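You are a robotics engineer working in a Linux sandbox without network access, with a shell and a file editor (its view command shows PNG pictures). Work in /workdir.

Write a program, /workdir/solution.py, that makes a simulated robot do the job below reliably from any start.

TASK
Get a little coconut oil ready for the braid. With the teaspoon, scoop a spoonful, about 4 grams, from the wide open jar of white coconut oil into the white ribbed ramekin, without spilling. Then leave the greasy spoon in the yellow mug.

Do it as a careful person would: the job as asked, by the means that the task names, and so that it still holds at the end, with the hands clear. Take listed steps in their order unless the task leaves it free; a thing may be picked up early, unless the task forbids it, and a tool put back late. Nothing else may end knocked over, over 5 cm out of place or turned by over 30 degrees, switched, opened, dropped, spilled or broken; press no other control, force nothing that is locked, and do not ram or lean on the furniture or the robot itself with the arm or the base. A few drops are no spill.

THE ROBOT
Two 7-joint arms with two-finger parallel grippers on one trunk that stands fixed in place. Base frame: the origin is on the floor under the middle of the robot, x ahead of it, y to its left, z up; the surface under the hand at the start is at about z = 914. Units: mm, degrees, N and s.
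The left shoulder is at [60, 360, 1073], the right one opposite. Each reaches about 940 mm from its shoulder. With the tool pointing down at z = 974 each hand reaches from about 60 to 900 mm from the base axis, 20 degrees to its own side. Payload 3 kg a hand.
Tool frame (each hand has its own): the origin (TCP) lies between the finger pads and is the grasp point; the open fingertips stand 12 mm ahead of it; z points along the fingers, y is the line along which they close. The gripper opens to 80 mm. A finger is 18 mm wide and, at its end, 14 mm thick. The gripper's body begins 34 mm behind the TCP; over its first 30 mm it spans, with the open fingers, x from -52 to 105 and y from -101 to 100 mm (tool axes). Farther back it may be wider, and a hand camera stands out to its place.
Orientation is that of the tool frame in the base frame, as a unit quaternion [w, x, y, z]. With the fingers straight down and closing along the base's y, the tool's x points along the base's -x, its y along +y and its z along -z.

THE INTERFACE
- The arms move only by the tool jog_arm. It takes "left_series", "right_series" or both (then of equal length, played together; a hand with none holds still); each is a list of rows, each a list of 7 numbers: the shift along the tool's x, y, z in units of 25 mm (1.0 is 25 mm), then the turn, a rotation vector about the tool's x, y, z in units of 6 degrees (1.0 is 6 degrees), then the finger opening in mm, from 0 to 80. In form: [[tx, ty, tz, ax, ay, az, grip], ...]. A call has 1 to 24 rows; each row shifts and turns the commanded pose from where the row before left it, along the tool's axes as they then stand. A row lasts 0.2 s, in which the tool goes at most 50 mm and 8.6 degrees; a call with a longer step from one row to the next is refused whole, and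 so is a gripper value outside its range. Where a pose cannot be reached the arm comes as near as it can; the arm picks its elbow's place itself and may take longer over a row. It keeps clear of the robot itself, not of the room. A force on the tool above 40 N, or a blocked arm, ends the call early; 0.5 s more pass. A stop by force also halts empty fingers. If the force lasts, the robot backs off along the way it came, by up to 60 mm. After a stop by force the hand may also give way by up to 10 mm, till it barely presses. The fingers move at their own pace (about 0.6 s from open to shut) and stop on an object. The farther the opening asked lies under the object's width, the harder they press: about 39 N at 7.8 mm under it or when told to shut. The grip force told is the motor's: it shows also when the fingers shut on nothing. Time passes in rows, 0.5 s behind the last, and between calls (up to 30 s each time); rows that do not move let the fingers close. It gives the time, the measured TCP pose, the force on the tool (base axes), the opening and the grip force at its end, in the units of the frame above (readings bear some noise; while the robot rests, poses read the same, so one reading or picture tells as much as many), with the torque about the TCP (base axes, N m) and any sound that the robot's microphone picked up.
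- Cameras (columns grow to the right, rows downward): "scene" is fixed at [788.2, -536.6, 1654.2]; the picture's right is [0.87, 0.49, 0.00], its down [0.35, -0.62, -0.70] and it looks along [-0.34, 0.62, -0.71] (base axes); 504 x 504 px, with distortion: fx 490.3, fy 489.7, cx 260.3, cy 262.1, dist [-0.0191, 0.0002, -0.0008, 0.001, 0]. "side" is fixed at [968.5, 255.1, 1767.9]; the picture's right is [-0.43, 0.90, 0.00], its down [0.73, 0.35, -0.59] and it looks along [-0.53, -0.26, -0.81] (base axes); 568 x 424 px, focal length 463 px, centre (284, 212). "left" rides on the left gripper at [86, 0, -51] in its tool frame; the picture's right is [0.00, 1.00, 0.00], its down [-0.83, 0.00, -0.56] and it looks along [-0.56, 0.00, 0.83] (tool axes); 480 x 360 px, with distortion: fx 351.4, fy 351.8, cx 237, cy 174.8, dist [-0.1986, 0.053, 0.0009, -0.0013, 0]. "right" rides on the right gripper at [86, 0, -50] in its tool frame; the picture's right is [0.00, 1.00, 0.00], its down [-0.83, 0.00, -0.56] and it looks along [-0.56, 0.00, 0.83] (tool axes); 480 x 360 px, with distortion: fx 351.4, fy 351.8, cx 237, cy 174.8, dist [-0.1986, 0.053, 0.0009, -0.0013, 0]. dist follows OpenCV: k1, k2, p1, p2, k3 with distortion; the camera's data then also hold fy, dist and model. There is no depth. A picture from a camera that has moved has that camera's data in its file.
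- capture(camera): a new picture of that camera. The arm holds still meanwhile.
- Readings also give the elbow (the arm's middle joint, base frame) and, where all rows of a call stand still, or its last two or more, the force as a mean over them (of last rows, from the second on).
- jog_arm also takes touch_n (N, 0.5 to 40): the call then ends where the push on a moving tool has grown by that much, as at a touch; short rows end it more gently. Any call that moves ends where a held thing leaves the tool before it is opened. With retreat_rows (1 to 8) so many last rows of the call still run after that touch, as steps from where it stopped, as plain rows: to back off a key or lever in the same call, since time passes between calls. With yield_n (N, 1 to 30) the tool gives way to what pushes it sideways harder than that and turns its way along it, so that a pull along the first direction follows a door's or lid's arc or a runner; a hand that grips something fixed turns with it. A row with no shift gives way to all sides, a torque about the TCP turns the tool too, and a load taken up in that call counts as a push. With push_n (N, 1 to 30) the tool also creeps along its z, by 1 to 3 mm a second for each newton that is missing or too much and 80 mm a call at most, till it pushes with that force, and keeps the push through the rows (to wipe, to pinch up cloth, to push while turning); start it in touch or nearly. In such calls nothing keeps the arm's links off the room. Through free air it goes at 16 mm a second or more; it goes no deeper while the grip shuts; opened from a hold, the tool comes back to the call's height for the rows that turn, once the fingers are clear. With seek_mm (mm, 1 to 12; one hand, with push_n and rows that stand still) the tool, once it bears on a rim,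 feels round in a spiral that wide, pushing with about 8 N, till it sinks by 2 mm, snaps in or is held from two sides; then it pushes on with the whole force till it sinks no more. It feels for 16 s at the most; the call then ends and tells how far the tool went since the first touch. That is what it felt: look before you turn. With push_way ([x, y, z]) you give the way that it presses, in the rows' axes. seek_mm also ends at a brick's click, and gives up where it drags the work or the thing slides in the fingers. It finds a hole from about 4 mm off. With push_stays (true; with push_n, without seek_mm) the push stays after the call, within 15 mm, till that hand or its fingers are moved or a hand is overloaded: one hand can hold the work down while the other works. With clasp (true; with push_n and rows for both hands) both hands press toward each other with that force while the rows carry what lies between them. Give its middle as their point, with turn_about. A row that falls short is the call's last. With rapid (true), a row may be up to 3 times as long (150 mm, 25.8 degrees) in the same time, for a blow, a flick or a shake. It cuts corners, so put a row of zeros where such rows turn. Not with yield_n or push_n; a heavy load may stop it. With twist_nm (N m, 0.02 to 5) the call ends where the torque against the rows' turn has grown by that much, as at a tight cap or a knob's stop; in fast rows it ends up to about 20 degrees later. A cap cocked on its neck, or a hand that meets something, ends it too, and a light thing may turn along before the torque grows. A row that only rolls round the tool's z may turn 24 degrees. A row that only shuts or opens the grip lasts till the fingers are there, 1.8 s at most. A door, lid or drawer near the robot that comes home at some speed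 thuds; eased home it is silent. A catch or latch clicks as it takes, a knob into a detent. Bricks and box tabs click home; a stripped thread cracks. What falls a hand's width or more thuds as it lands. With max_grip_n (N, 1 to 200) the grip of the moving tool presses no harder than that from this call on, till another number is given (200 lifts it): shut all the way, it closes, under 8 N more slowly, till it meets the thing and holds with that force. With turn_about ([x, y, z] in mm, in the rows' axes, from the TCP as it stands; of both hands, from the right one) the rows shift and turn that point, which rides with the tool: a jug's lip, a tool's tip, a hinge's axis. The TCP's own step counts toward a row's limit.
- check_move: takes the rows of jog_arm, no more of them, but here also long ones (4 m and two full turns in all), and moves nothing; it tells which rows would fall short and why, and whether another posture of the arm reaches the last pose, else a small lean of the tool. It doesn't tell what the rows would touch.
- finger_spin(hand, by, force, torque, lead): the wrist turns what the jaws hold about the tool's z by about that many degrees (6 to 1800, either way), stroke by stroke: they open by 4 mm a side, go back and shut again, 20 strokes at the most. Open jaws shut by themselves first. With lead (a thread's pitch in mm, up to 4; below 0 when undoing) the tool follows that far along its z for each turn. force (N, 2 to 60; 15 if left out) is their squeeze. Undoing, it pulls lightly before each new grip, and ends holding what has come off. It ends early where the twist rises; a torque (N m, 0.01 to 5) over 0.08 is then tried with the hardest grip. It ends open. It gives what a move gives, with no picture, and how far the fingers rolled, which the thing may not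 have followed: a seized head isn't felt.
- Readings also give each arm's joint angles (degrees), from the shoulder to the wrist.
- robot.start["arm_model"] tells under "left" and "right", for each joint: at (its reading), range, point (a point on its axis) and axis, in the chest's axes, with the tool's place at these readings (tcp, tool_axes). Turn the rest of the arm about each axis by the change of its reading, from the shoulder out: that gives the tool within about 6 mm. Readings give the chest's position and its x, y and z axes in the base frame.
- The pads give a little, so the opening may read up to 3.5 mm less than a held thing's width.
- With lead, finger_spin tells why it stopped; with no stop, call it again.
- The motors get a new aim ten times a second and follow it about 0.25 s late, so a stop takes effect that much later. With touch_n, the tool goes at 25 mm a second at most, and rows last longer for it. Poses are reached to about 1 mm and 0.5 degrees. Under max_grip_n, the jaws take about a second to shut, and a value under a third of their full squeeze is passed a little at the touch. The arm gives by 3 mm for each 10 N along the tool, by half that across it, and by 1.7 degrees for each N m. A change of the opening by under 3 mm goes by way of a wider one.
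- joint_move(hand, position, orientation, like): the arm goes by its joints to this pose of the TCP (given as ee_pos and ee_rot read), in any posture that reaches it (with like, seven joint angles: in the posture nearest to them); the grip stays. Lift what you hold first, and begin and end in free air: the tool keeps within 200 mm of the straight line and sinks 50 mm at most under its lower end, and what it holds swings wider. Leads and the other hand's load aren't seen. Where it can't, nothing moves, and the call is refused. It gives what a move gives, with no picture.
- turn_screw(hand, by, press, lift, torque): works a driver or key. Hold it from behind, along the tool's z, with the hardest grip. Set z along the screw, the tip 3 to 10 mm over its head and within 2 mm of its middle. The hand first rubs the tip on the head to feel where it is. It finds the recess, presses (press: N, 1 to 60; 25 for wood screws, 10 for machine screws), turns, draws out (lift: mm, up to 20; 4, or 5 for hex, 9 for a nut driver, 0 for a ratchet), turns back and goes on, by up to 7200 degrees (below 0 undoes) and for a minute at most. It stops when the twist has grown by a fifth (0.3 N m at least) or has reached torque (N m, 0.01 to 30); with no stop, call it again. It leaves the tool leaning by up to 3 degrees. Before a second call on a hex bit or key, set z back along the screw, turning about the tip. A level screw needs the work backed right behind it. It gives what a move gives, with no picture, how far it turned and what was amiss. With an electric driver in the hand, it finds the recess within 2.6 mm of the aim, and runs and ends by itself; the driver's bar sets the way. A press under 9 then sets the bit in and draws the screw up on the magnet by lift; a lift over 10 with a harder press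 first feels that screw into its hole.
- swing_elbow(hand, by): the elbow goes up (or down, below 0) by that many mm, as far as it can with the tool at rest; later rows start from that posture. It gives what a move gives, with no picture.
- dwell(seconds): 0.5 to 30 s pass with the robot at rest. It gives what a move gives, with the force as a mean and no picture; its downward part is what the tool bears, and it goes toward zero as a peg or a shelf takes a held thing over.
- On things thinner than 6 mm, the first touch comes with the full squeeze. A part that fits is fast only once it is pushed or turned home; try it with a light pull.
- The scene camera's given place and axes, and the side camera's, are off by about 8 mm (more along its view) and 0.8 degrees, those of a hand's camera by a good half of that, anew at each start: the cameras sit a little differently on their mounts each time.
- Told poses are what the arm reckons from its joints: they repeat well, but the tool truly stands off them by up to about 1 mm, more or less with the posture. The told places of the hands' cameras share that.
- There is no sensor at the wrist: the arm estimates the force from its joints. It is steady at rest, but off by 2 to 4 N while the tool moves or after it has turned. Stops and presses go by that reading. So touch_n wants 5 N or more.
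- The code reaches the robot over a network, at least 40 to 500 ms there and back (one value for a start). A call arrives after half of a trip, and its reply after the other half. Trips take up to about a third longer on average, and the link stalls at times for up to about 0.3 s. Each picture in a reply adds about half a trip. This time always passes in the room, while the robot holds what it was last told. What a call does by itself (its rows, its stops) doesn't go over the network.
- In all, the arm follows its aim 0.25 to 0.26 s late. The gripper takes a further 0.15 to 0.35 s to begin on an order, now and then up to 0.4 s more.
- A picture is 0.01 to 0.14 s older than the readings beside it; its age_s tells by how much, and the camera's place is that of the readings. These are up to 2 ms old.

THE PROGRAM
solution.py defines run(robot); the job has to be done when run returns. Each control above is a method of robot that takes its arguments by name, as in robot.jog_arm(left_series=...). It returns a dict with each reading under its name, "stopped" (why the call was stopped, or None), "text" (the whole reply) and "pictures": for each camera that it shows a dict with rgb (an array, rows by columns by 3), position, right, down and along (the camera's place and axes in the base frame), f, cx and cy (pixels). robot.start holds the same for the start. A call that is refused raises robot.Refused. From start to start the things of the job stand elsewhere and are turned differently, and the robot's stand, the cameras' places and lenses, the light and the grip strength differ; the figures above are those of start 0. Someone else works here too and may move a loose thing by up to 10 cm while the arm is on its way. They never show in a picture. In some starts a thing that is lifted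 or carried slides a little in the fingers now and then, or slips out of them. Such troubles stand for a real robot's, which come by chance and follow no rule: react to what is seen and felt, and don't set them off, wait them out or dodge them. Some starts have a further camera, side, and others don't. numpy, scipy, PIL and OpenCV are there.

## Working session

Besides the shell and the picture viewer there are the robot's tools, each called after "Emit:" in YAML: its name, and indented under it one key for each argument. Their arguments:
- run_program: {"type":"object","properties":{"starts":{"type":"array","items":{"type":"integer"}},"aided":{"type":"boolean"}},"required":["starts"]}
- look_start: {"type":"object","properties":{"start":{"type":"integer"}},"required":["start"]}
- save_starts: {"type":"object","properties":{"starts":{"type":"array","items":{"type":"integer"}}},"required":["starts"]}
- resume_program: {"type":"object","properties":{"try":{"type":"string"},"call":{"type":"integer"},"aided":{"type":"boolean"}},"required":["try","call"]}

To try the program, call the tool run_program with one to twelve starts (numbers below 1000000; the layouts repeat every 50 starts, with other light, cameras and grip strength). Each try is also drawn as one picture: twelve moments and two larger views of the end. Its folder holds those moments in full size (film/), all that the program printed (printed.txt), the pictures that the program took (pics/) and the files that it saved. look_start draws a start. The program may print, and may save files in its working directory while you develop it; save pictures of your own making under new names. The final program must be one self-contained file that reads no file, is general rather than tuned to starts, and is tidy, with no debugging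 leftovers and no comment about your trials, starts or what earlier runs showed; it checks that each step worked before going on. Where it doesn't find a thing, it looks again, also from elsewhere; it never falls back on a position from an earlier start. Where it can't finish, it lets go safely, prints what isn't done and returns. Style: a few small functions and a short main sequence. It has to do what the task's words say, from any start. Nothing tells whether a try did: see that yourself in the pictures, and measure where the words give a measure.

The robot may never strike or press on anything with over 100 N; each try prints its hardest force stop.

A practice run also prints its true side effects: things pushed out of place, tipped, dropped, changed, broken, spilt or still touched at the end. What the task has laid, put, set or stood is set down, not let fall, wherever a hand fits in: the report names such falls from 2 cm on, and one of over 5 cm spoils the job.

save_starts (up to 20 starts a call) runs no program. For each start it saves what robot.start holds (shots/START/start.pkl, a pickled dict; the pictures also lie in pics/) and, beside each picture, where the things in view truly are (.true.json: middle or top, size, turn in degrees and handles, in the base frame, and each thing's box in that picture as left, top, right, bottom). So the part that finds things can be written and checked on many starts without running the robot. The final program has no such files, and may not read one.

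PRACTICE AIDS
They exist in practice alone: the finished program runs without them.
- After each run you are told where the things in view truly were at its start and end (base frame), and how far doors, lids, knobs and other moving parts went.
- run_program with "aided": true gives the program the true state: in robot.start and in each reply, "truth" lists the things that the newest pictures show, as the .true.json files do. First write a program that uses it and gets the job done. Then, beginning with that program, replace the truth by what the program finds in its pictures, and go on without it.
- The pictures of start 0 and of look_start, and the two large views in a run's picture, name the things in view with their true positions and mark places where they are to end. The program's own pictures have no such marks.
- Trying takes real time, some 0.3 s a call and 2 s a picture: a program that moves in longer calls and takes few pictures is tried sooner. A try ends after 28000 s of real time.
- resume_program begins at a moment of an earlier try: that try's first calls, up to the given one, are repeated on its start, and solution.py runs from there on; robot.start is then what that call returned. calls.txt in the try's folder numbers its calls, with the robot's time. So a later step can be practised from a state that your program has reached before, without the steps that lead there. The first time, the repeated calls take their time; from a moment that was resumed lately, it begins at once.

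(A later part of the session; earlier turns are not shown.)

View /workdir/tmp/m1.png

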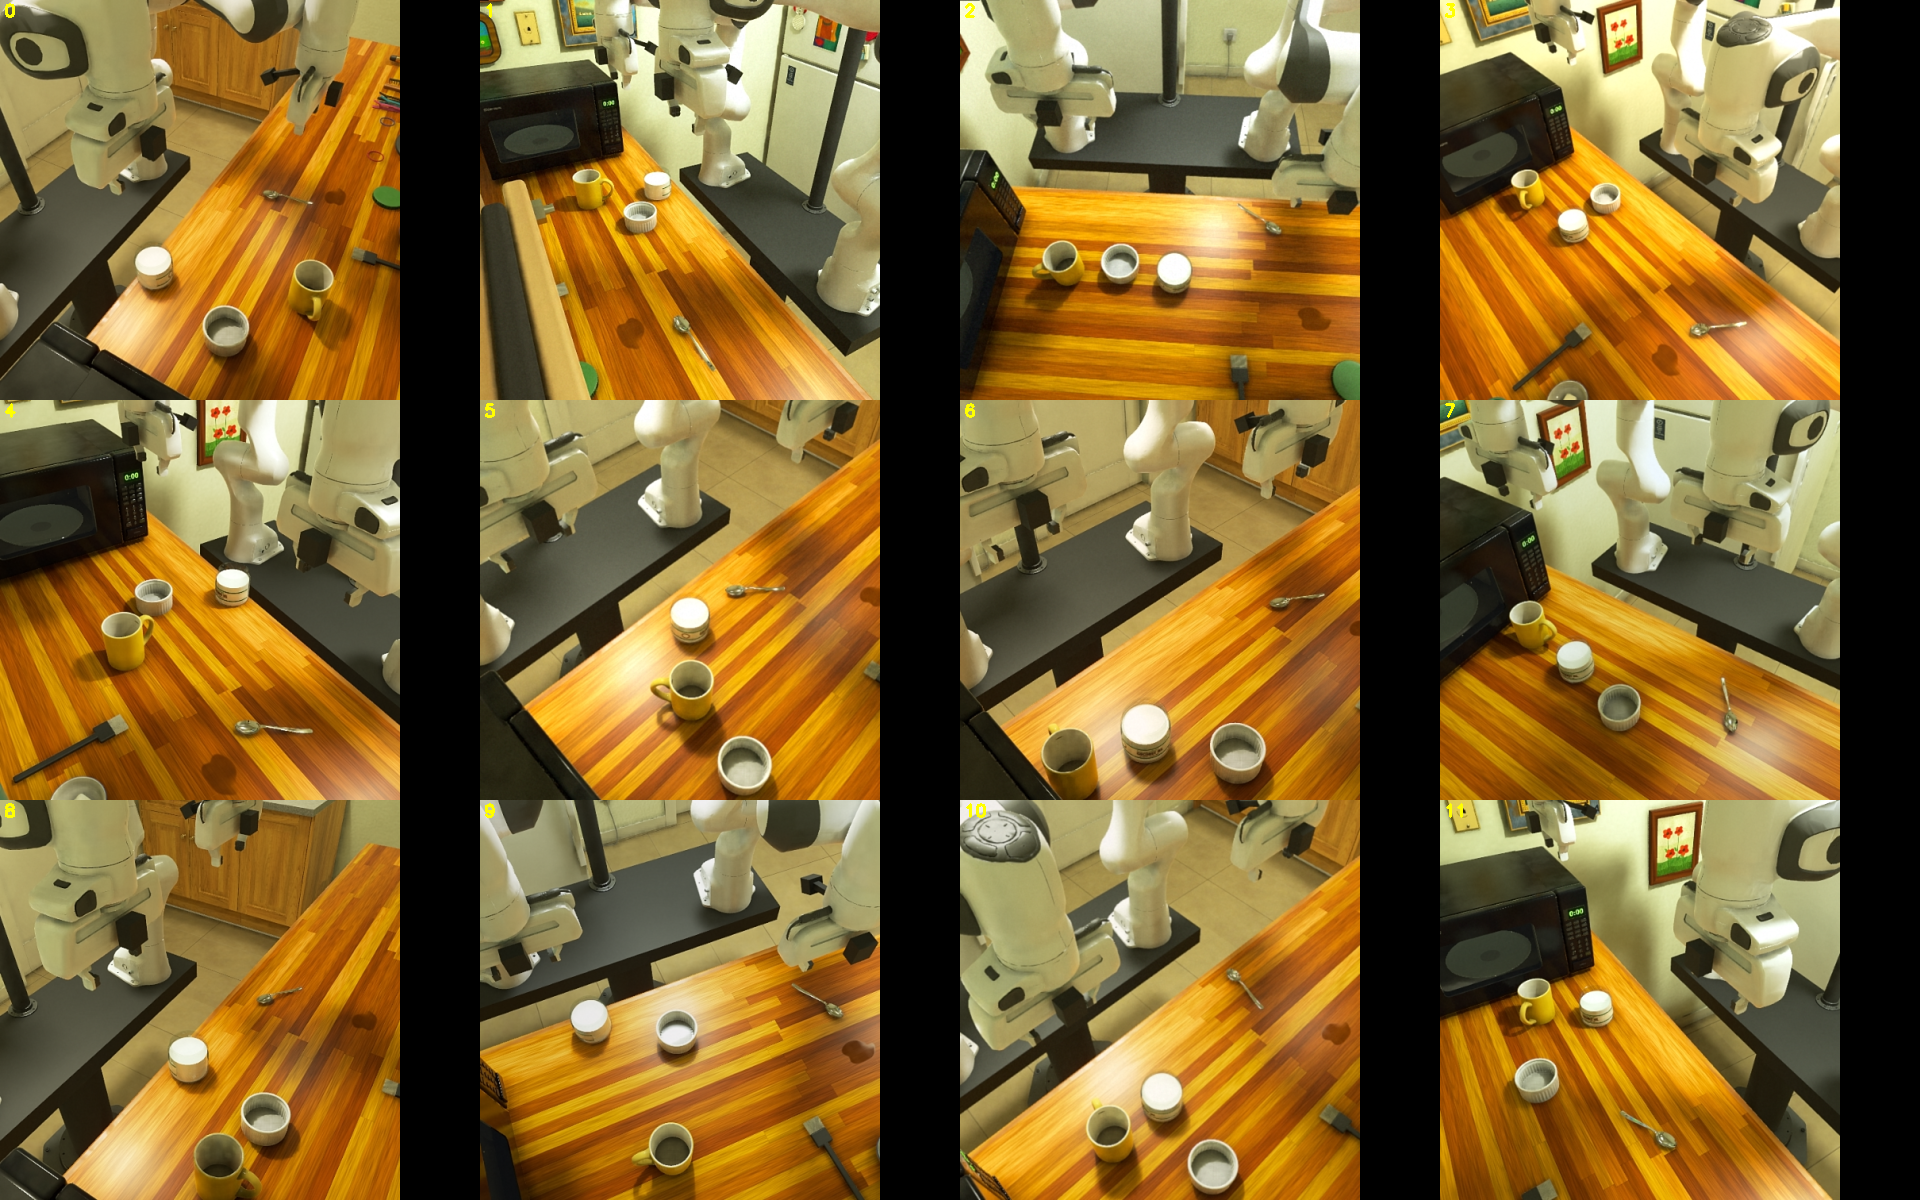

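View /workdir/tmp/m2.png

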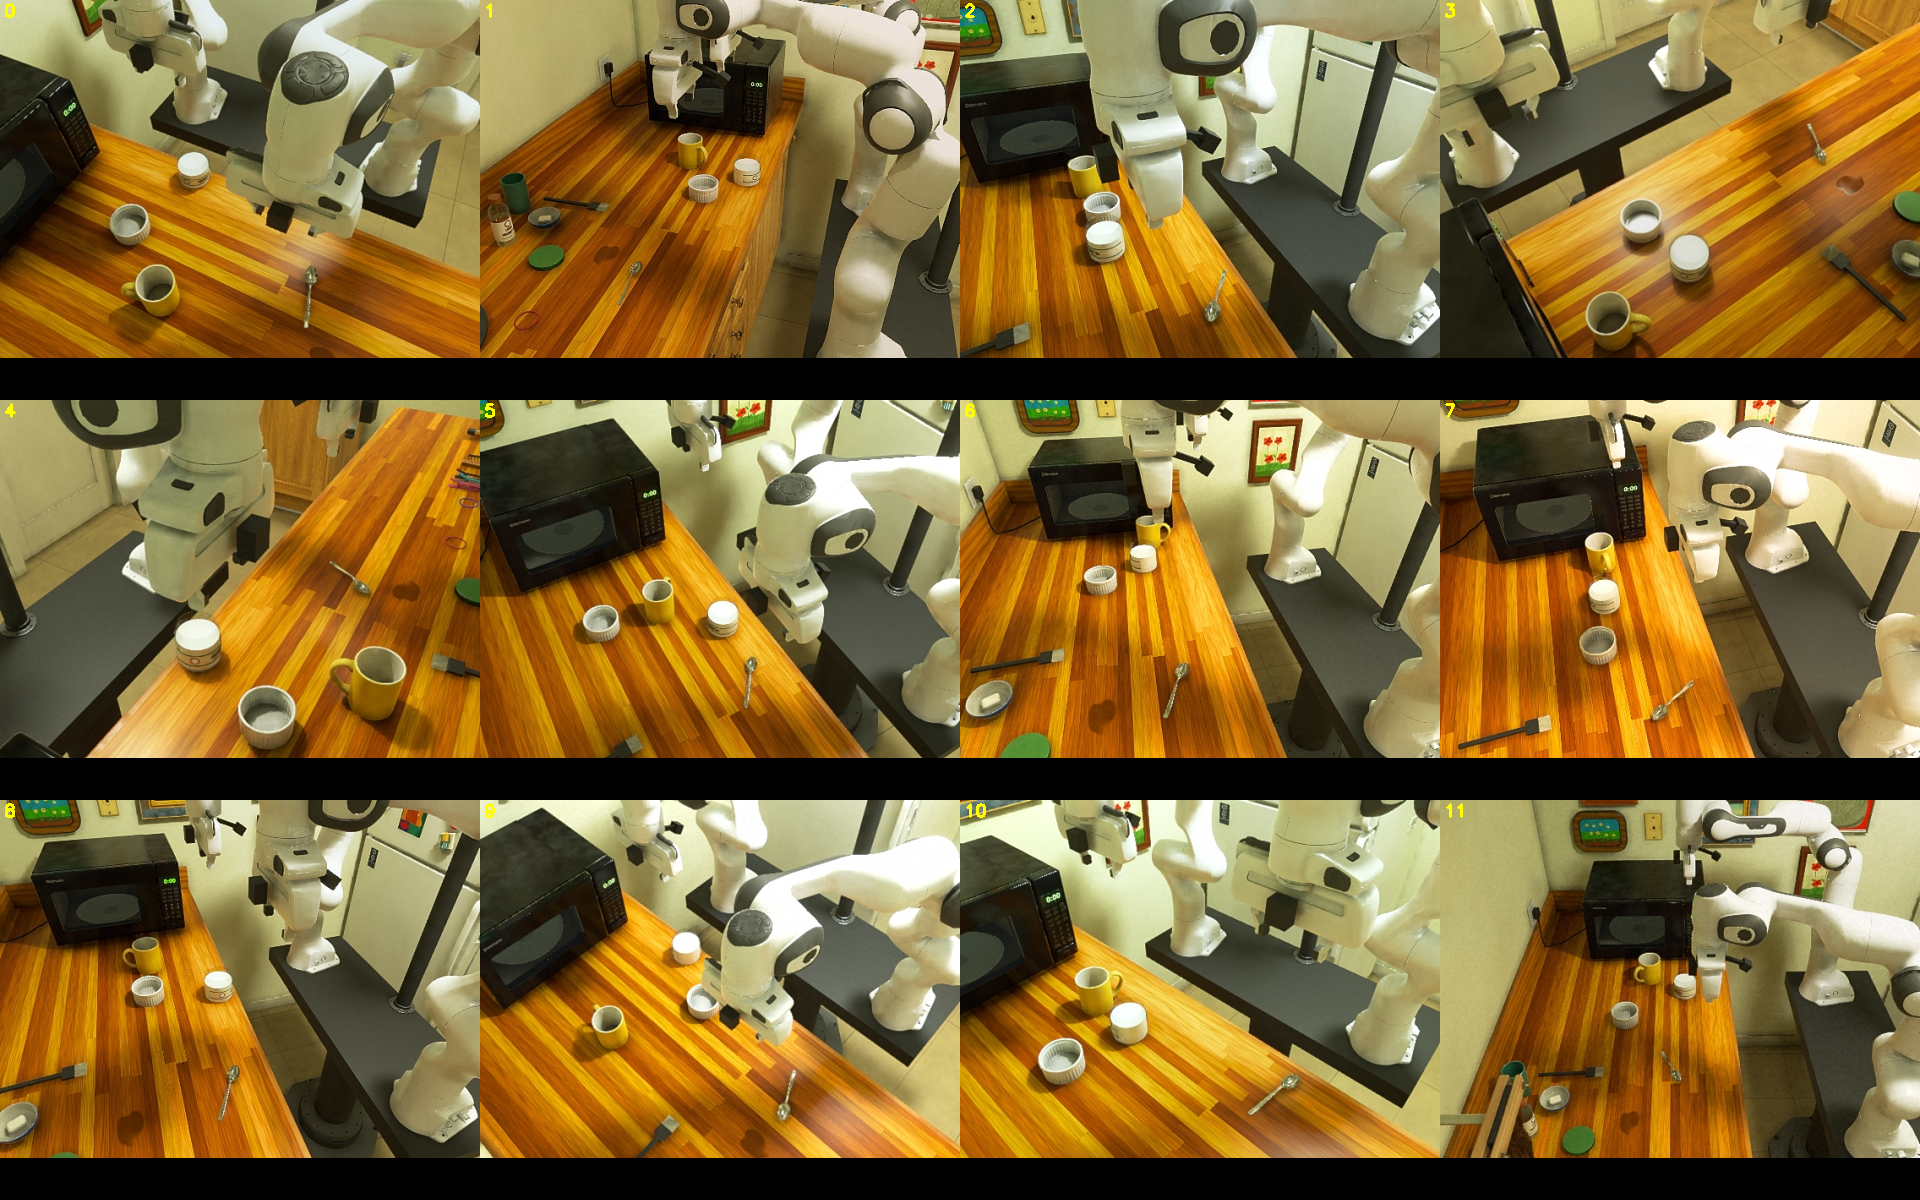

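```bash
cd /workdir; cat > dev/layouts.py <<'E'
import json,glob,pickle,os
for i in sorted(int(d) for d in os.listdir('shots')):
    T={}
    for f in glob.glob(f'shots/{i}/pics/*.true.json'):
        for t in json.load(open(f))['things']: T[t['name']]=t
    s=pickle.load(open(f'shots/{i}/start.pkl','rb'))
    print(i, 'side' in s['pictures'], s['left_ee_pos'], s['right_ee_pos'], s['chest position'], s['pictures']['scene']['position'])
    for n,t in T.items():
        if 'key' in n and n!='pizza key': continue
        print('    ',n,t['centre'],t.get('size'),t.get('yaw'),t.get('foot_top_z'),t.get('handles'))
E
python3 dev/layouts.py
```

```text
0 True [635.9, 184.1, 1225.3] [457.6, -161.2, 1263.0] [-0.0, 0.1, 1073.0] [ 788.2 -536.6 1654.2]
     teaspoon [614.0, 263.0, 921.0] [140.0, 29.0, 14.0] -166.0 [914.0, 928.0] [[633.0, 268.0, 921.0]]
     coconut oil jar [437.0, -127.0, 954.0] [84.0, 84.0, 80.0] 156.0 [914.0, 994.0] None
     oil dish [645.0, -184.0, 937.0] [90.0, 88.0, 46.0] 72.0 [914.0, 960.0] None
     mug [769.0, -40.0, 961.0] [116.0, 78.0, 95.0] -62.0 [914.0, 1009.0] [[794.0, -88.0, 969.0]]
     pizza key [503.0, -398.0, 1092.0] None None None [[503.0, -396.0, 1092.0]]
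1 True [501.8, 233.0, 1303.4] [505.0, -134.6, 1274.4] [-0.1, -0.1, 1073.0] [ 797.6  810.6 1559.1]
     teaspoon [577.0, 419.0, 921.0] [140.0, 29.0, 14.0] -85.0 [914.0, 928.0] [[575.0, 438.0, 921.0]]
     coconut oil jar [426.0, -108.0, 954.0] [84.0, 84.0, 80.0] -68.0 [914.0, 994.0] None
     oil dish [529.0, 11.0, 937.0] [90.0, 88.0, 46.0] -175.0 [914.0, 960.0] None
     mug [611.0, -145.0, 961.0] [116.0, 78.0, 95.0] 152.0 [914.0, 1009.0] [[564.0, -120.0, 969.0]]
2 True [606.1, 318.1, 1229.2] [497.0, -155.0, 1286.3] [-0.0, -0.1, 1073.0] [ 958.3   63.4 1785.8]
     teaspoon [467.0, 276.0, 921.0] [140.0, 29.0, 14.0] 51.0 [914.0, 928.0] [[455.0, 261.0, 921.0]]
     coconut oil jar [645.0, 59.0, 954.0] [84.0, 84.0, 80.0] 109.0 [914.0, 994.0] None
     oil dish [628.0, -73.0, 937.0] [90.0, 88.0, 46.0] 137.0 [914.0, 960.0] None
     mug [654.0, -219.0, 961.0] [116.0, 78.0, 95.0] -63.0 [914.0, 1009.0] [[679.0, -266.0, 969.0]]
     pizza key [503.0, -348.0, 1092.0] None None None [[503.0, -346.0, 1092.0]]
3 True [580.9, 248.5, 1267.3] [553.5, -319.9, 1319.5] [0.1, -0.1, 1073.1] [ 994.4  536.5 1740.2]
     teaspoon [636.0, 366.0, 921.0] [140.0, 29.0, 14.0] -32.0 [914.0, 928.0] [[620.0, 376.0, 921.0]]
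     coconut oil jar [729.0, -105.0, 954.0] [84.0, 84.0, 80.0] 101.0 [914.0, 994.0] None
     oil dish [592.0, -136.0, 937.0] [90.0, 88.0, 46.0] 75.0 [914.0, 960.0] None
     mug [771.0, -292.0, 961.0] [116.0, 78.0, 95.0] 50.0 [914.0, 1009.0] [[806.0, -250.0, 969.0]]
     pizza key [553.0, -398.0, 1092.0] None None None [[553.0, -396.0, 1092.0]]
4 True [496.2, 367.9, 1227.2] [521.1, -114.5, 1243.6] [-0.2, -0.0, 1073.0] [ 898.   670.8 1573.1]
     teaspoon [552.0, 371.0, 921.0] [140.0, 29.0, 14.0] -35.0 [914.0, 928.0] [[536.0, 382.0, 921.0]]
     coconut oil jar [387.0, 11.0, 954.0] [84.0, 84.0, 80.0] 87.0 [914.0, 994.0] None
     oil dish [565.0, -63.0, 937.0] [90.0, 88.0, 46.0] -73.0 [914.0, 960.0] None
     mug [680.0, 60.0, 961.0] [116.0, 78.0, 95.0] -170.0 [914.0, 1009.0] [[628.0, 51.0, 969.0]]
     pizza key [453.0, -348.0, 1092.0] None None None [[453.0, -346.0, 1092.0]]
5 True [543.3, 232.0, 1267.8] [441.6, -263.8, 1294.5] [0.1, -0.0, 1073.0] [ 883.4 -433.1 1717.1]
     teaspoon [527.0, 153.0, 921.0] [140.0, 29.0, 14.0] -129.0 [914.0, 928.0] [[539.0, 168.0, 921.0]]
     coconut oil jar [495.0, -29.0, 954.0] [84.0, 84.0, 80.0] 96.0 [914.0, 994.0] None
     oil dish [777.0, -179.0, 937.0] [90.0, 88.0, 46.0] -132.0 [914.0, 960.0] None
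     mug [609.0, -163.0, 961.0] [116.0, 78.0, 95.0] -137.0 [914.0, 1009.0] [[569.0, -199.0, 969.0]]
     pizza key [503.0, -398.0, 1092.0] None None None [[503.0, -396.0, 1092.0]]
6 True [579.6, 114.4, 1276.9] [433.2, -282.9, 1283.8] [-0.1, -0.0, 1072.9] [ 978.4 -539.8 1701.2]
     teaspoon [576.0, 258.0, 921.0] [140.0, 29.0, 14.0] -116.0 [914.0, 928.0] [[584.0, 275.0, 921.0]]
     coconut oil jar [607.0, -233.0, 954.0] [84.0, 84.0, 80.0] 48.0 [914.0, 994.0] None
     oil dish [738.0, -149.0, 937.0] [90.0, 88.0, 46.0] 68.0 [914.0, 960.0] None
     mug [561.0, -362.0, 961.0] [116.0, 78.0, 95.0] 168.0 [914.0, 1009.0] [[509.0, -351.0, 969.0]]
     pizza key [503.0, -448.0, 1092.0] None None None [[503.0, -446.0, 1092.0]]
7 True [468.4, 125.1, 1264.6] [563.2, -279.0, 1285.4] [-0.2, -0.2, 1073.1] [1001.   316.8 1688.5]
     teaspoon [536.0, 225.0, 921.0] [140.0, 29.0, 14.0] 34.0 [914.0, 928.0] [[520.0, 214.0, 921.0]]
     coconut oil jar [647.0, -116.0, 954.0] [84.0, 84.0, 80.0] 96.0 [914.0, 994.0] None
     oil dish [685.0, 39.0, 937.0] [90.0, 88.0, 46.0] -123.0 [914.0, 960.0] None
     mug [630.0, -256.0, 961.0] [116.0, 78.0, 95.0] 101.0 [914.0, 1009.0] [[620.0, -203.0, 969.0]]
     pizza key [503.0, -348.0, 1092.0] None None None [[503.0, -346.0, 1092.0]]
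8 True [445.6, 192.2, 1291.6] [487.1, -207.4, 1273.7] [-0.1, -0.0, 1073.0] [ 856.  -552.  1614.4]
     teaspoon [565.0, 269.0, 921.0] [140.0, 29.0, 14.0] -121.0 [914.0, 928.0] [[575.0, 286.0, 921.0]]
     coconut oil jar [502.0, -60.0, 954.0] [84.0, 84.0, 80.0] -118.0 [914.0, 994.0] None
     oil dish [702.0, -106.0, 937.0] [90.0, 88.0, 46.0] 112.0 [914.0, 960.0] None
     mug [705.0, -251.0, 961.0] [116.0, 78.0, 95.0] 0.0 [914.0, 1009.0] [[759.0, -250.0, 969.0]]
     pizza key [553.0, -448.0, 1092.0] None None None [[553.0, -446.0, 1092.0]]
9 True [646.8, 212.9, 1238.6] [481.1, -242.9, 1250.3] [0.1, -0.1, 1073.0] [ 949.5 -162.  1806.5]
     teaspoon [581.0, 320.0, 921.0] [140.0, 29.0, 14.0] 25.0 [914.0, 928.0] [[564.0, 312.0, 921.0]]
     coconut oil jar [443.0, -182.0, 954.0] [84.0, 84.0, 80.0] -37.0 [914.0, 994.0] None
     oil dish [539.0, -17.0, 937.0] [90.0, 88.0, 46.0] 68.0 [914.0, 960.0] None
     mug [772.0, -142.0, 961.0] [116.0, 78.0, 95.0] -95.0 [914.0, 1009.0] [[767.0, -195.0, 969.0]]
     pizza key [503.0, -398.0, 1092.0] None None None [[503.0, -396.0, 1092.0]]
10 True [516.5, 262.5, 1301.6] [509.5, -184.9, 1271.8] [-0.1, 0.1, 1073.1] [ 869.4 -322.8 1781.2]
     teaspoon [503.0, 282.0, 921.0] [140.0, 29.0, 14.0] 169.0 [914.0, 928.0] [[522.0, 278.0, 921.0]]
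     coconut oil jar [581.0, -67.0, 954.0] [84.0, 84.0, 80.0] -12.0 [914.0, 994.0] None
     oil dish [745.0, -94.0, 937.0] [90.0, 88.0, 46.0] 87.0 [914.0, 960.0] None
     mug [561.0, -190.0, 961.0] [116.0, 78.0, 95.0] 165.0 [914.0, 1009.0] [[509.0, -176.0, 969.0]]
     pizza key [503.0, -398.0, 1092.0] None None None [[503.0, -396.0, 1092.0]]
11 True [560.0, 219.3, 1268.3] [597.1, -351.3, 1294.4] [0.1, 0.0, 1073.0] [ 870.9  548.4 1632.4]
     teaspoon [665.0, 192.0, 921.0] [140.0, 29.0, 14.0] 114.0 [914.0, 928.0] [[673.0, 174.0, 921.0]]
     coconut oil jar [614.0, -159.0, 954.0] [84.0, 84.0, 80.0] 120.0 [914.0, 994.0] None
     oil dish [820.0, -18.0, 937.0] [90.0, 88.0, 46.0] 76.0 [914.0, 960.0] None
     mug [756.0, -227.0, 961.0] [116.0, 78.0, 95.0] 44.0 [914.0, 1009.0] [[794.0, -190.0, 969.0]]
     pizza key [553.0, -348.0, 1092.0] None None None [[553.0, -346.0, 1092.0]]
12 True [609.6, 313.7, 1286.6] [602.5, -297.9, 1269.8] [-0.0, -0.1, 1073.0] [ 968.   666.7 1543.1]
     teaspoon [654.0, 305.0, 921.0] [140.0, 29.0, 14.0] 103.0 [914.0, 928.0] [[659.0, 286.0, 921.0]]
     coconut oil jar [744.0, 7.0, 954.0] [84.0, 84.0, 80.0] -4.0 [914.0, 994.0] None
     oil dish [573.0, -152.0, 937.0] [90.0, 88.0, 46.0] -82.0 [914.0, 960.0] None
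     mug [768.0, -123.0, 961.0] [116.0, 78.0, 95.0] 8.0 [914.0, 1009.0] [[821.0, -116.0, 969.0]]
     pizza key [503.0, -398.0, 1092.0] None None None [[503.0, -396.0, 1092.0]]
13 True [518.0, 179.3, 1246.3] [589.4, -210.5, 1265.0] [-0.0, 0.2, 1072.8] [ 192.8 -570.7 1582.9]
     teaspoon [573.0, 348.0, 921.0] [140.0, 29.0, 14.0] -29.0 [914.0, 928.0] [[556.0, 357.0, 921.0]]
     coconut oil jar [477.0, -171.0, 954.0] [84.0, 84.0, 80.0] -176.0 [914.0, 994.0] None
     oil dish [659.0, 6.0, 937.0] [90.0, 88.0, 46.0] -94.0 [914.0, 960.0] None
     mug [628.0, -145.0, 961.0] [116.0, 78.0, 95.0] 105.0 [914.0, 1009.0] [[614.0, -93.0, 969.0]]
14 True [460.6, 235.6, 1312.5] [513.8, -169.7, 1264.9] [0.2, -0.0, 1073.3] [1023.7  402.8 1793.2]
     teaspoon [690.0, 369.0, 921.0] [140.0, 29.0, 14.0] -51.0 [914.0, 928.0] [[678.0, 384.0, 921.0]]
     coconut oil jar [486.0, -48.0, 954.0] [84.0, 84.0, 80.0] 72.0 [914.0, 994.0] None
     oil dish [668.0, -10.0, 937.0] [90.0, 88.0, 46.0] -15.0 [914.0, 960.0] None
     mug [624.0, -156.0, 961.0] [116.0, 78.0, 95.0] -114.0 [914.0, 1009.0] [[601.0, -204.0, 969.0]]
     pizza key [553.0, -398.0, 1092.0] None None None [[553.0, -396.0, 1092.0]]
15 True [562.6, 101.1, 1274.1] [536.2, -339.9, 1223.3] [0.0, -0.1, 1073.0] [ 882.9 -296.  1759.8]
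     teaspoon [471.0, 77.0, 921.0] [140.0, 29.0, 14.0] 100.0 [914.0, 928.0] [[475.0, 58.0, 921.0]]
     coconut oil jar [640.0, -60.0, 954.0] [84.0, 84.0, 80.0] 22.0 [914.0, 994.0] None
     oil dish [660.0, -215.0, 937.0] [90.0, 88.0, 46.0] -82.0 [914.0, 960.0] None
     mug [515.0, -194.0, 961.0] [116.0, 78.0, 95.0] -88.0 [914.0, 1009.0] [[516.0, -247.0, 969.0]]
     pizza key [453.0, -448.0, 1092.0] None None None [[453.0, -446.0, 1092.0]]
16 True [492.8, 207.7, 1228.1] [540.4, -247.1, 1277.5] [0.1, -0.0, 1073.0] [ 782.3 -506.3 1790.1]
     teaspoon [622.0, 435.0, 921.0] [140.0, 29.0, 14.0] -68.0 [914.0, 928.0] [[615.0, 453.0, 921.0]]
     coconut oil jar [570.0, -207.0, 954.0] [84.0, 84.0, 80.0] 179.0 [914.0, 994.0] None
     oil dish [649.0, -24.0, 937.0] [90.0, 88.0, 46.0] -37.0 [914.0, 960.0] None
     mug [746.0, -265.0, 961.0] [116.0, 78.0, 95.0] -76.0 [914.0, 1009.0] [[760.0, -317.0, 969.0]]
     pizza key [503.0, -398.0, 1092.0] None None None [[503.0, -396.0, 1092.0]]
17 True [540.6, 168.2, 1323.1] [491.8, -326.2, 1250.4] [0.0, -0.1, 1072.9] [ 818.7  376.7 1766.9]
     teaspoon [559.0, 113.0, 921.0] [140.0, 29.0, 14.0] 143.0 [914.0, 928.0] [[575.0, 102.0, 921.0]]
     coconut oil jar [517.0, -37.0, 954.0] [84.0, 84.0, 80.0] 46.0 [914.0, 994.0] None
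     oil dish [778.0, -56.0, 937.0] [90.0, 88.0, 46.0] -126.0 [914.0, 960.0] None
     mug [817.0, -269.0, 961.0] [116.0, 78.0, 95.0] 137.0 [914.0, 1009.0] [[777.0, -233.0, 969.0]]
     pizza key [553.0, -398.0, 1092.0] None None None [[553.0, -396.0, 1092.0]]
18 True [558.6, 165.5, 1290.8] [493.0, -191.3, 1231.2] [0.0, 0.0, 1073.1] [ 818.8 -548.2 1725.4]
     teaspoon [560.0, 379.0, 921.0] [140.0, 29.0, 14.0] 62.0 [914.0, 928.0] [[551.0, 362.0, 921.0]]
     coconut oil jar [541.0, -70.0, 954.0] [84.0, 84.0, 80.0] -61.0 [914.0, 994.0] None
     oil dish [778.0, -130.0, 937.0] [90.0, 88.0, 46.0] 34.0 [914.0, 960.0] None
     mug [657.0, -273.0, 961.0] [116.0, 78.0, 95.0] 144.0 [914.0, 1009.0] [[613.0, -242.0, 969.0]]
19 True [528.1, 220.1, 1301.4] [513.2, -226.0, 1319.7] [0.1, 0.1, 1073.0] [ 931.4 -514.9 1581.5]
     teaspoon [638.0, 195.0, 921.0] [140.0, 29.0, 14.0] -103.0 [914.0, 928.0] [[642.0, 214.0, 921.0]]
     coconut oil jar [449.0, -212.0, 954.0] [84.0, 84.0, 80.0] -172.0 [914.0, 994.0] None
     oil dish [494.0, -55.0, 937.0] [90.0, 88.0, 46.0] 113.0 [914.0, 960.0] None
     mug [732.0, -101.0, 961.0] [116.0, 78.0, 95.0] 13.0 [914.0, 1009.0] [[784.0, -89.0, 969.0]]
     pizza key [503.0, -448.0, 1092.0] None None None [[503.0, -446.0, 1092.0]]
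```

```bash
cd /workdir; cat > dev/lib0.py <<'E'
import numpy as np, cv2, json, pickle
from scipy.spatial.transform import Rotation as Rot

def unit(v):
    v=np.asarray(v,float); return v/np.linalg.norm(v)
def frame(az, pitch=0.0, roll=0.0):
    """tool x heads along azimuth az; pitch>0 turns tool x downward"""
    a=np.radians(az)
    x=np.array([np.cos(a),np.sin(a),0]); z=np.array([0,0,-1.]); y=np.cross(z,x)
    return np.column_stack([x,y,z])@Rot.from_euler('y',-pitch,degrees=True).as_matrix()@Rot.from_euler('x',roll,degrees=True).as_matrix()
class Arm:
    def __init__(s,robot,side,world):
        s.r=robot; s.side=side; s.w=world; s.grip=80.0 if robot.start[side+'_width']>70 else 0.0
    @property
    def last(s): return s.w['last']
    def pose(s):
        q=s.last[s.side+'_ee_rot']
        return np.array(s.last[s.side+'_ee_pos'],float), Rot.from_quat([q[1],q[2],q[3],q[0]]).as_matrix()
    def rows(s,poses,step=40,turn=8):
        p,R=s.pose(); out=[]
        for p1,R1 in poses:
            p1=np.asarray(p1,float)
            rv=Rot.from_matrix(R.T@R1).as_rotvec(degrees=True)
            n=max(1,int(np.ceil(max(np.linalg.norm(p1-p)/step,np.linalg.norm(rv)/turn))))
            d=(p1-p)/n
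            for i in range(n):
                out.append([*(R.T@d/25),*(rv/n/6),s.grip])
                R=R@Rot.from_rotvec(rv/n,degrees=True).as_matrix()
            p=p1
        return [[float(v) for v in r] for r in out]
    def note(s,r):
        s.w['last']=r
        for t in r.get('truth',[]) if isinstance(r.get('truth',[]),list) else r['truth'].get('things',[]): s.w['truth'][t['name']]=t
        return r
    def play(s,rows,**kw):
        for i in range(0,len(rows),24):
            r=s.note(s.r.jog_arm(**{s.side+'_series':rows[i:i+24]},**kw))
            if r['stopped']:
                print('STOP',r['stopped']); break
        return r
    def go(s,poses,step=40,turn=8,**kw):
        r=s.play(s.rows(poses,step,turn),**kw)
        p,R=s.pose()
        print(s.side,'t',r['time_s'],'at',p,'err',np.round(p-poses[-1][0],1),round(np.degrees(Rot.from_matrix(R.T@poses[-1][1]).magnitude()),1),'F',r[s.side+'_wrist_force'],'w',r[s.side+'_width'],r[s.side+'_finger_force'],'q',r[s.side+'_joint angles'])
        return r
    def setgrip(s,g,**kw):
        s.grip=float(g); return s.play([[0,0,0,0,0,0,s.grip]],**kw)
    def snap(s,cam=None):
        r=s.r.capture(camera=cam or s.side)
        for t in r.get('truth',[]) if isinstance(r.get('truth',[]),list) else r['truth'].get('things',[]): s.w['truth'][t['name']]=t
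        return r
CAM=np.array([86,0,-51.]); ALONG=unit([-0.56,0,0.83])
def view(target,dist,az,pitch):
    R=frame(az,pitch)
    return np.asarray(target,float)-R@(CAM+ALONG*dist),R
def setup(robot):
    w={'last':robot.start,'truth':{}}
    L=Arm(robot,'left',w); Rr=Arm(robot,'right',w); L.note(robot.start)
    return w,L,Rr
E
cat > dev/e1.py <<'E'
def run(robot):
    w,L,R=setup(robot)
    print(robot.start['truth'])
    T=w['truth']
    sp=np.array(T['teaspoon']['centre']); jar=np.array(T['coconut oil jar']['centre']); dish=np.array(T['oil dish']['centre']); mug=np.array(T['mug']['centre'])
    r=L.go([view(sp,200,180,-34)]); print(r['text']); print(r.keys(), r['pictures'].keys())
    r=L.snap(); print(r['text']); print(r.keys())
    L.go([view(sp,150,T['teaspoon']['yaw']+90,-34)]); L.snap()
    L.go([view(sp,170,T['teaspoon']['yaw']+90,25)]); L.snap()
    L.go([view(sp,200,T['teaspoon']['yaw']+90,38)]); L.snap()
    L.go([view(sp,300,180,0)]); L.snap()
    R.go([view(jar+[0,0,40],160,180,-34)]); R.snap()
    R.go([view(jar+[0,0,40],170,180,0)]); R.snap()
    R.go([view(jar+[0,0,40],190,180,25)]); R.snap()
    R.go([view(dish+[0,0,20],220,180,-34)]); R.snap()
    R.go([view(dish+[0,0,20],220,180,0)]); R.snap()
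    R.go([view(mug+[0,0,45],200,180,-34)]); R.snap()
    R.go([view(mug+[0,0,45],200,180,0)]); R.snap()
    r=robot.check_move(left_series=[[0,-20,0,0,0,0,80],[0,0,0,0,0,30,80],[0,-20,0,0,0,0,80]]); print(r)
    print(T)
E
cat dev/lib0.py dev/e1.py > solution.py
```

```text
(no output)
```

Emit:
run_program:
  starts: [0]
  aided: true

```text
start 0: the program ran to its end; ended at 33 s after 25 calls; force stops 0; side effects: none; picture: runs/002_start0/film.png
truly, at the start (base frame, mm): teaspoon middle [614.0, 263.0, 921.0], turned -166.0 degrees; coconut oil jar middle [437.0, -127.0, 954.0], turned 156.0 degrees; oil dish middle [645.0, -184.0, 937.0], turned 72.0 degrees; mug middle [769.0, -40.0, 961.0], turned -62.0 degrees; pizza key middle [503.0, -398.0, 1092.0], slid to -0.0 (shut 0.0, open 2.0); popcorn key middle [545.0, -398.0, 1092.0], slid to -0.0 (shut 0.0, open 2.0); plate key middle [524.0, -398.0, 1078.0], slid to -0.0 (shut 0.0, open 2.0); drink key middle [545.0, -398.0, 1078.0], slid to -0.0 (shut 0.0, open 2.0); melt key middle [502.0, -398.0, 1064.0], slid to -0.0 (shut 0.0, open 2.0); soften key middle [524.0, -398.0, 1064.0], slid to -0.0 (shut 0.0, open 2.0); one minute key middle [502.0, -398.0, 1050.0], slid to -0.0 (shut 0.0, open 2.0); reheat key middle [545.0, -398.0, 1064.0], slid to -0.0 (shut 0.0, open 2.0); thirty second key middle [524.0, -398.0, 1050.0], slid to -0.0 (shut 0.0, open 2.0); ten second key middle [545.0, -398.0, 1050.0], slid to -0.0 (shut 0.0, open 2.0); three key middle [502.0, -398.0, 1030.0], slid to -0.0 (shut 0.0, open 2.0); two key middle [523.0, -398.0, 1030.0], slid to -0.0 (shut 0.0, open 2.0)
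truly, at the end (base frame, mm): teaspoon middle [558.0, 240.0, 921.0], turned -165.0 degrees; coconut oil jar middle [437.0, -127.0, 954.0], turned 156.0 degrees; oil dish middle [645.0, -184.0, 937.0], turned 72.0 degrees; mug middle [769.0, -40.0, 961.0], turned -62.0 degrees; oil brush middle [920.0, 165.0, 918.0], turned -177.0 degrees; microwave door middle [750.0, -411.0, 1055.0], turned to -0.0 degrees (shut 0.0, open 100.0); coconut oil lid middle [860.0, 400.0, 920.0], turned 180.0 degrees; popcorn key middle [545.0, -398.0, 1092.0], slid to -0.0 (shut 0.0, open 2.0); drink key middle [545.0, -398.0, 1078.0], slid to -0.0 (shut 0.0, open 2.0); coconut oil lump middle [945.0, 275.0, 930.0]; melting dish middle [945.0, 275.0, 929.0], turned 180.0 degrees; stop key middle [544.0, -398.0, 985.0], slid to -0.0 (shut 0.0, open 2.0); pizza key middle [503.0, -398.0, 1092.0], slid to -0.0 (shut 0.0, open 2.0); door release button middle [523.0, -396.0, 956.0], slid to -0.0 (shut 0.0, open 5.0); brush pot middle [1060.0, 230.0, 964.0], turned 180.0 degrees
truly, parts that move: pizza key slides from 0 (shut) to 2 (open) mm: -0 at the start, -0 to -0 on the way, -0 at the end; popcorn key slides from 0 (shut) to 2 (open) mm: -0 at the start, -0 to -0 on the way, -0 at the end; plate key slides from 0 (shut) to 2 (open) mm: -0 at the start, -0 to -0 on the way, -0 at the end; drink key slides from 0 (shut) to 2 (open) mm: -0 at the start, -0 to -0 on the way, -0 at the end; melt key slides from 0 (shut) to 2 (open) mm: -0 at the start, -0 to -0 on the way, -0 at the end; soften key slides from 0 (shut) to 2 (open) mm: -0 at the start, -0 to -0 on the way, -0 at the end; one minute key slides from 0 (shut) to 2 (open) mm: -0 at the start, -0 to -0 on the way, -0 at the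 end; reheat key slides from 0 (shut) to 2 (open) mm: -0 at the start, -0 to -0 on the way, -0 at the end
oves': 'slides', 'axis': [0.0, -1.0, 0.0], 'now': -0.0, 'shut_open': [0.0, 2.0]}, 'coconut oil lid': {'name': 'coconut oil lid', 'centre': [860.0, 400.0, 920.0], 'size': [84.0, 84.0, 13.0], 'yaw': 180.0, 'tilt': 0, 'foot_top_z': [914.0, 927.0]}, 'oil brush': {'name': 'oil brush', 'centre': [920.0, 165.0, 918.0], 'size': [200.0, 36.0, 8.0], 'yaw': -177.0, 'tilt': 0, 'foot_top_z': [914.0, 922.0]}, 'coconut oil lump': {'name': 'coconut oil lump', 'centre': [945.0, 275.0, 930.0], 'corners': [[936.0, 258.0, 932.0], [963.0, 271.0, 932.0], [954.0, 291.0, 932.0], [927.0, 278.0, 928.0]], 'top_z': 938.0}, 'melting dish': {'name': 'melting dish', 'centre': [945.0, 275.0, 929.0], 'size': [85.0, 83.0, 30.0], 'yaw': 180.0, 'tilt': 0, 'foot_top_z': [914.0, 944.0]}, 'six key': {'name': 'six key', 'centre': [502.0, -398.0, 1016.0], 'handles': [[502.0, -396.0, 1016.0]], 'moves': 'slides', 'axis': [0.0, -1.0, 0.0], 'now': -0.0, 'shut_open': [0.0, 2.0]}, 'five key': {'name': 'five key', 'centre': [523.0, -398.0, 1016.0], 'handles': [[523.0, -396.0, 1016.0]], 'moves': 'slides', 'axis': [0.0, -1.0, 0.0], 'now': -0.0, 'shut_open': [0.0, 2.0]}, 'stop key': {'name': 'stop key', 'centre': [544.0, -398.0, 985.0], 'handles': [[544.0, -396.0, 985.0]], 'moves': 'slides', 'axis': [0.0, -1.0, 0.0], 'now': -0.0, 'shut_open': [0.0, 2.0]}, 'door release button': {'name': 'door release button', 'centre': [523.0, -396.0, 956.0], 'handles': [[523.0, -393.0, 956.0]], 'moves': 'slides', 'axis': [0.0, -1.0, 0.0], 'now': -0.0, 'shut_open': [0.0, 5.0]}, 'microwave door': {'name': 'microwave door', 'centre': [750.0, -411.0, 1055.0], 'handles': [[594.0, -411.0, 1180.0]], 'moves': 'turns', 'axis': [0.0, 0.0, -1.0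], 'pivot': [927.0, -410.0, 0.0], 'now': -0.0, 'shut_open': [0.0, 100.0]}, 'top kitchen chest drawer': {'name': 'top kitchen chest drawer', 'centre': [644.0, 154.0, 784.0], 'handles': [[421.0, 154.0, 801.0]], 'moves': 'slides', 'axis': [-1.0, 0.0, 0.0], 'now': 0.0, 'shut_open': [0.0, 455.0]}, 'microwave': {'name': 'microwave', 'centre': [709.0, -569.0, 1049.0], 'size': [452.0, 342.0, 270.0], 'yaw': 180.0, 'tilt': 0, 'foot_top_z': [914.0, 1184.0]}, 'glass turntable': {'name': 'glass turntable', 'centre': [748.0, -575.0, 959.0], 'moves': 'turns', 'axis': [0.0, 0.0, 1.0], 'pivot': [748.0, -575.0, 949.0], 'now': 0.0, 'shut_open': [0.0, 360.0]}, 'brush pot': {'name': 'brush pot', 'centre': [1060.0, 230.0, 964.0], 'size': [66.0, 64.0, 100.0], 'yaw': 180.0, 'tilt': 0, 'foot_top_z': [914.0, 1014.0]}}
```

```bash
cd /workdir; ls runs/002_start0 runs/002_start0/pics; cut -c1-1500 runs/002_start0/printed.txt | head -90; cat runs/002_start0/calls.txt | cut -c1-200
```

```text
runs/002_start0:
calls.txt
film
film.png
pics
printed.txt
solution.py

runs/002_start0/pics:
000_left.json
000_left.png
000_right.json
000_right.png
000_scene.json
000_scene.png
000_side.json
000_side.png
002_left.json
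002_left.png
005_left.json
005_left.png
007_left.json
007_left.png
010_left.json
010_left.png
012_left.json
012_left.png
015_right.json
015_right.png
017_right.json
017_right.png
019_right.json
019_right.png
022_right.json
022_right.png
024_right.json
024_right.png
026_right.json
026_right.png
029_right.json
029_right.png
[{'name': 'teaspoon', 'centre': [614.0, 263.0, 921.0], 'size': [140.0, 29.0, 14.0], 'yaw': -166.0, 'tilt': 0, 'foot_top_z': [914.0, 928.0], 'handles': [[633.0, 268.0, 921.0]]}, {'name': 'coconut oil jar', 'centre': [437.0, -127.0, 954.0], 'size': [84.0, 84.0, 80.0], 'yaw': 156.0, 'tilt': 0, 'foot_top_z': [914.0, 994.0]}, {'name': 'oil dish', 'centre': [645.0, -184.0, 937.0], 'size': [90.0, 88.0, 46.0], 'yaw': 72.0, 'tilt': 0, 'foot_top_z': [914.0, 960.0]}, {'name': 'mug', 'centre': [769.0, -40.0, 961.0], 'size': [116.0, 78.0, 95.0], 'yaw': -62.0, 'tilt': 0, 'foot_top_z': [914.0, 1009.0], 'handles': [[794.0, -88.0, 969.0]]}, {'name': 'pizza key', 'centre': [503.0, -398.0, 1092.0], 'handles': [[503.0, -396.0, 1092.0]], 'moves': 'slides', 'axis': [0.0, -1.0, 0.0], 'now': -0.0, 'shut_open': [0.0, 2.0]}, {'name': 'popcorn key', 'centre': [545.0, -398.0, 1092.0], 'handles': [[545.0, -396.0, 1092.0]], 'moves': 'slides', 'axis': [0.0, -1.0, 0.0], 'now': -0.0, 'shut_open': [0.0, 2.0]}, {'name': 'plate key', 'centre': [524.0, -398.0, 1078.0], 'handles': [[524.0, -396.0, 1078.0]], 'moves': 'slides', 'axis': [0.0, -1.0, 0.0], 'now': -0.0, 'shut_open': [0.0, 2.0]}, {'name': 'drink key', 'centre': [545.0, -398.0, 1078.0], 'handles': [[545.0, -396.0, 1078.0]], 'moves': 'slides', 'axis': [0.0, -1.0, 0.0], 'now': -0.0, 'shut_open': [0.0, 2.0]}, {'name': 'melt key', 'centre': [502.0, -398.0, 1064.0], 'handles': [[502.0, -396.0, 1064.0]], 'moves': 'slides', 'axis': [0.0,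 -1.0, 0.0], 'now': -0.0
left t 1.9 at [ 655.7  263.4 1031. ] err [-1.1  0.4  0.4] 0.2 F [-0.4, -1.5, 2.6] w 80.0 0.1 q [5.9, 36.4, 2.3, 69.7, 3.5, 107.7, 8.2]
time_s: 1.9
left_ee_pos: [655.7, 263.4, 1031.0]
left_ee_rot: [-0.293, 0.001, 0.956, -0.001]
left_wrist_force: [-0.4, -1.5, 2.6]
left_moment: [0.26, -0.18, -0.27]
left_width: 80.0
left_finger_force: 0.1
left_joint angles: [5.9, 36.4, 2.3, 69.7, 3.5, 107.7, 8.2]
left_elbow: [312.0, 330.0, 1278.1]
right_ee_pos: [457.1, -161.1, 1263.1]
right_ee_rot: [0.0, 0.001, 1.0, 0.0]
right_wrist_force: [-1.0, -0.5, 0.2]
right_moment: [-0.03, -0.06, -0.03]
right_width: 80.0
right_finger_force: 0.1
right_joint angles: [15.6, -20.1, 8.8, 111.4, 3.0, 88.5, 23.9]
right_elbow: [26.1, -356.0, 1398.1]
left joints allow a turn about the tool's z of: [230.0, -120.0]
chest position: [-0.4, 0.1, 1073.0]
chest axes: [[1.0, 0.0, 0.0004], [0.0, 1.0, 0.0], [-0.0004, 0.0, 1.0]]
dict_keys(['stopped', 'text', 'time_s', 'left_ee_pos', 'left_ee_rot', 'left_wrist_force', 'left_moment', 'left_width', 'left_finger_force', 'left_joint angles', 'left_elbow', 'right_ee_pos', 'right_ee_rot', 'right_wrist_force', 'right_moment', 'right_width', 'right_finger_force', 'right_joint angles', 'right_elbow', "left joints allow a turn about the tool's z of", 'chest position', 'chest axes', 'truth', 'pictures']) dict_keys([])
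taken
dict_keys(['stopped', 'text', 'taken', 'truth', 'pictures'])
left t 5.9 at [603.6 304.3 979.8] err [-0.1 -0.2 -0.8] 0.5 F [3.5, -2.9, 4.9] w 80.0 0.0 q [3.6, 5.3, -5.1, 129.3, 47.6, 48.3, 69.3]
left t 9.7 at [626.1 217.8 999.3] err [ 0.1 -0.5  0.6] 0.4 F [1.8, -2.8, 4.0] w 80.0 0.1 q [68.2, 28.5, -55.0, 104.9, 1.3, 70.3, 118.6]
left t 11.3 at [637.1 175.6 994.8] err [-0.5  0.5 -0.7] 0.1 F [3.8, -3.2, 4.6] w 80.0 0.1 q [69.7, 44.1, -57.1, 89.9, 3.3, 84.0, 118.7]
left t 16.0 at [ 533.   262.3 1118.7] err [ 0.8 -0.7  0. ] 0.1 F [-1.7, 0.4, 0.1] w 80.0 0.0 q [86.1, -34.2, -63.1, 124.2, -31.2, 75.2, 36.4]
right t 18.5 at [ 480.2 -126.9 1063.3] err [ 0.4  0.1 -0.3] 0.4 F [0.6, -0.8, -0.4] w 80.0 0.1 q [15.6, 8.4, 8.3, 107.5, 11.8, 95.6, 21.9]
right t 20.8 at [ 427.5 -127.1 1084.5] err [-0.4 -0.1  0.6] 0.4 F [0.2, -1.0, 0.4] w 80.0 0.0 q [18.4, -20.5, 12.7, 137.8, 5.6, 62.4, 27.8]
right t 22.8 at [ 373.5 -127.2 1082.1] err [-0.1 -0.2  0.1] 0.4 F [-0.5, 0.7, 0.9] w 80.0 0.0 q [18.9, -41.4, 22.8, 159.6, -1.3, 39.4, 40.2]
right t 25.9 at [ 681.8 -182.9 1085.8] err [-5.9  1.1 -0.8] 1.2 F [-1.1, -1.3, 1.4] w 80.0 0.1 q [10.8, 56.4, 7.1, 27.2, 3.6, 128.2, 17.9]
right t 28.4 at [ 606.9 -183.5 1086.9] err [-1.1  0.5 -1.5] 0.5 F [0.1, -0.9, -0.5] w 80.0 0.1 q [10.5, 4.2, 7.6, 110.9, -0.5, 65.4, 18.3]
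right t 30.7 at [ 713.6 -108.3 1102.5] err [-98.2 -68.3 -13.1] 16.8 F [-0.2, -0.4, -0.7] w 80.0 0.2 q [16.2, 52.1, 8.5, 32.2, -0.2, 112.1, 22.2]
right t 32.5 at [ 741.7  -41.6 1120.7] err [-1.4 -1.6 -0.1] 0.4 F [0.0, 0.4, 0.7] w 80.0 0.1 q [22.0, 46.2, 6.9, 42.0, -5.0, 92.4, 26.7]
{'stopped': None, 'text': 'left hand would fall short: row 1, 2, 3 (row 1: the arm would meet the other arm; short by 275.0 mm and 0.0 degrees; another posture of the arm reaches the last pose)', 'left hand would fall short': 'row 1, 2, 3 (row 1: the arm would meet the other arm; short by 275.0 mm and 0.0 degrees; another posture of the arm reaches the last pose)', 'truth': [{'name': 'teaspoon', 'centre': [558.0, 240.0, 921.0], 'size': [140.0, 29.0, 14.0], 'yaw': -165.0, 'tilt': 0, 'foot_top_z': [914.0, 928.0], 'handles': [[576.0, 245.0, 921.0]]}, {'name': 'coconut oil jar', 'centre': [437.0, -127.0, 954.0], 'size': [84.0, 84.0, 80.0], 'yaw': 156.0, 'tilt': 0, 'foot_top_z': [914.0, 994.0]}, {'name': 'oil dish', 'centre': [645.0, -184.0, 937.0], 'size': [90.0, 88.0, 46.0], 'yaw': 72.0, 'tilt': 0, 'foot_top_z': [914.0, 960.0]}, {'name': 'mug', 'centre': [769.0, -40.0, 961.0], 'size': [116.0, 78.0, 95.0], 'yaw': -62.0, 'tilt': 0, 'foot_top_z': [914.0, 1009.0], 'handles': [[794.0, -88.0, 969.0]]}, {'name': 'oil brush', 'centre': [920.0, 165.0, 918.0], 'size': [200.0, 36.0, 8.0], 'yaw': -177.0, 'tilt': 0, 'foot_top_z': [914.0, 922.0]}, {'name': 'microwave door', 'centre': [750.0, -411.0, 1055.0], 'handles': [[594.0, -411.0, 1180.0]], 'moves': 'turns', 'axis': [0.0, 0.0, -1.0], 'pivot': [927.0, -410.0, 0.0], 'now': -0.0, 'shut_open': [0.0, 100.0]}, {'name': 'coconut oil lid', 'centre': [860.0, 400.0, 920.0], 'size': [84.0, 84.0, 13.0], 'yaw': 180.0, 'tilt': 0, 'foot_top_z': [914.0,
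{'teaspoon': {'name': 'teaspoon', 'centre': [558.0, 240.0, 921.0], 'size': [140.0, 29.0, 14.0], 'yaw': -165.0, 'tilt': 0, 'foot_top_z': [914.0, 928.0], 'handles': [[576.0, 245.0, 921.0]]}, 'coconut oil jar': {'name': 'coconut oil jar', 'centre': [437.0, -127.0, 954.0], 'size': [84.0, 84.0, 80.0], 'yaw': 156.0, 'tilt': 0, 'foot_top_z': [914.0, 994.0]}, 'oil dish': {'name': 'oil dish', 'centre': [645.0, -184.0, 937.0], 'size': [90.0, 88.0, 46.0], 'yaw': 72.0, 'tilt': 0, 'foot_top_z': [914.0, 960.0]}, 'mug': {'name': 'mug', 'centre': [769.0, -40.0, 961.0], 'size': [116.0, 78.0, 95.0], 'yaw': -62.0, 'tilt': 0, 'foot_top_z': [914.0, 1009.0], 'handles': [[794.0, -88.0, 969.0]]}, 'pizza key': {'name': 'pizza key', 'centre': [503.0, -398.0, 1092.0], 'handles': [[503.0, -396.0, 1092.0]], 'moves': 'slides', 'axis': [0.0, -1.0, 0.0], 'now': -0.0, 'shut_open': [0.0, 2.0]}, 'popcorn key': {'name': 'popcorn key', 'centre': [545.0, -398.0, 1092.0], 'handles': [[545.0, -396.0, 1092.0]], 'moves': 'slides', 'axis': [0.0, -1.0, 0.0], 'now': -0.0, 'shut_open': [0.0, 2.0]}, 'plate key': {'name': 'plate key', 'centre': [524.0, -398.0, 1078.0], 'handles': [[524.0, -396.0, 1078.0]], 'moves': 'slides', 'axis': [0.0, -1.0, 0.0], 'now': -0.0, 'shut_open': [0.0, 2.0]}, 'drink key': {'name': 'drink key', 'centre': [545.0, -398.0, 1078.0], 'handles': [[545.0, -396.0, 1078.0]], 'moves': 'slides', 'axis': [0.0, -1.0, 0.0], 'now': -0.0, 'shut_open': [0.0, 2.0]}, 'melt key': {'name': 'melt key', 'centre': [50
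1 1.9 s jog_arm
2 2.1 s capture
3 5.9 s jog_arm
4 6.2 s capture
5 9.7 s jog_arm
6 9.9 s capture
7 11.3 s jog_arm
8 11.6 s capture
9 16.0 s jog_arm
10 16.2 s capture
11 18.5 s jog_arm
12 18.7 s capture
13 20.8 s jog_arm
14 21.0 s capture
15 22.8 s jog_arm
16 23.1 s capture
17 25.9 s jog_arm
18 26.2 s capture
19 28.4 s jog_arm
20 28.7 s capture
21 30.7 s jog_arm
22 31.1 s capture
23 32.5 s jog_arm
24 32.8 s capture
25 33.2 s check_move
```

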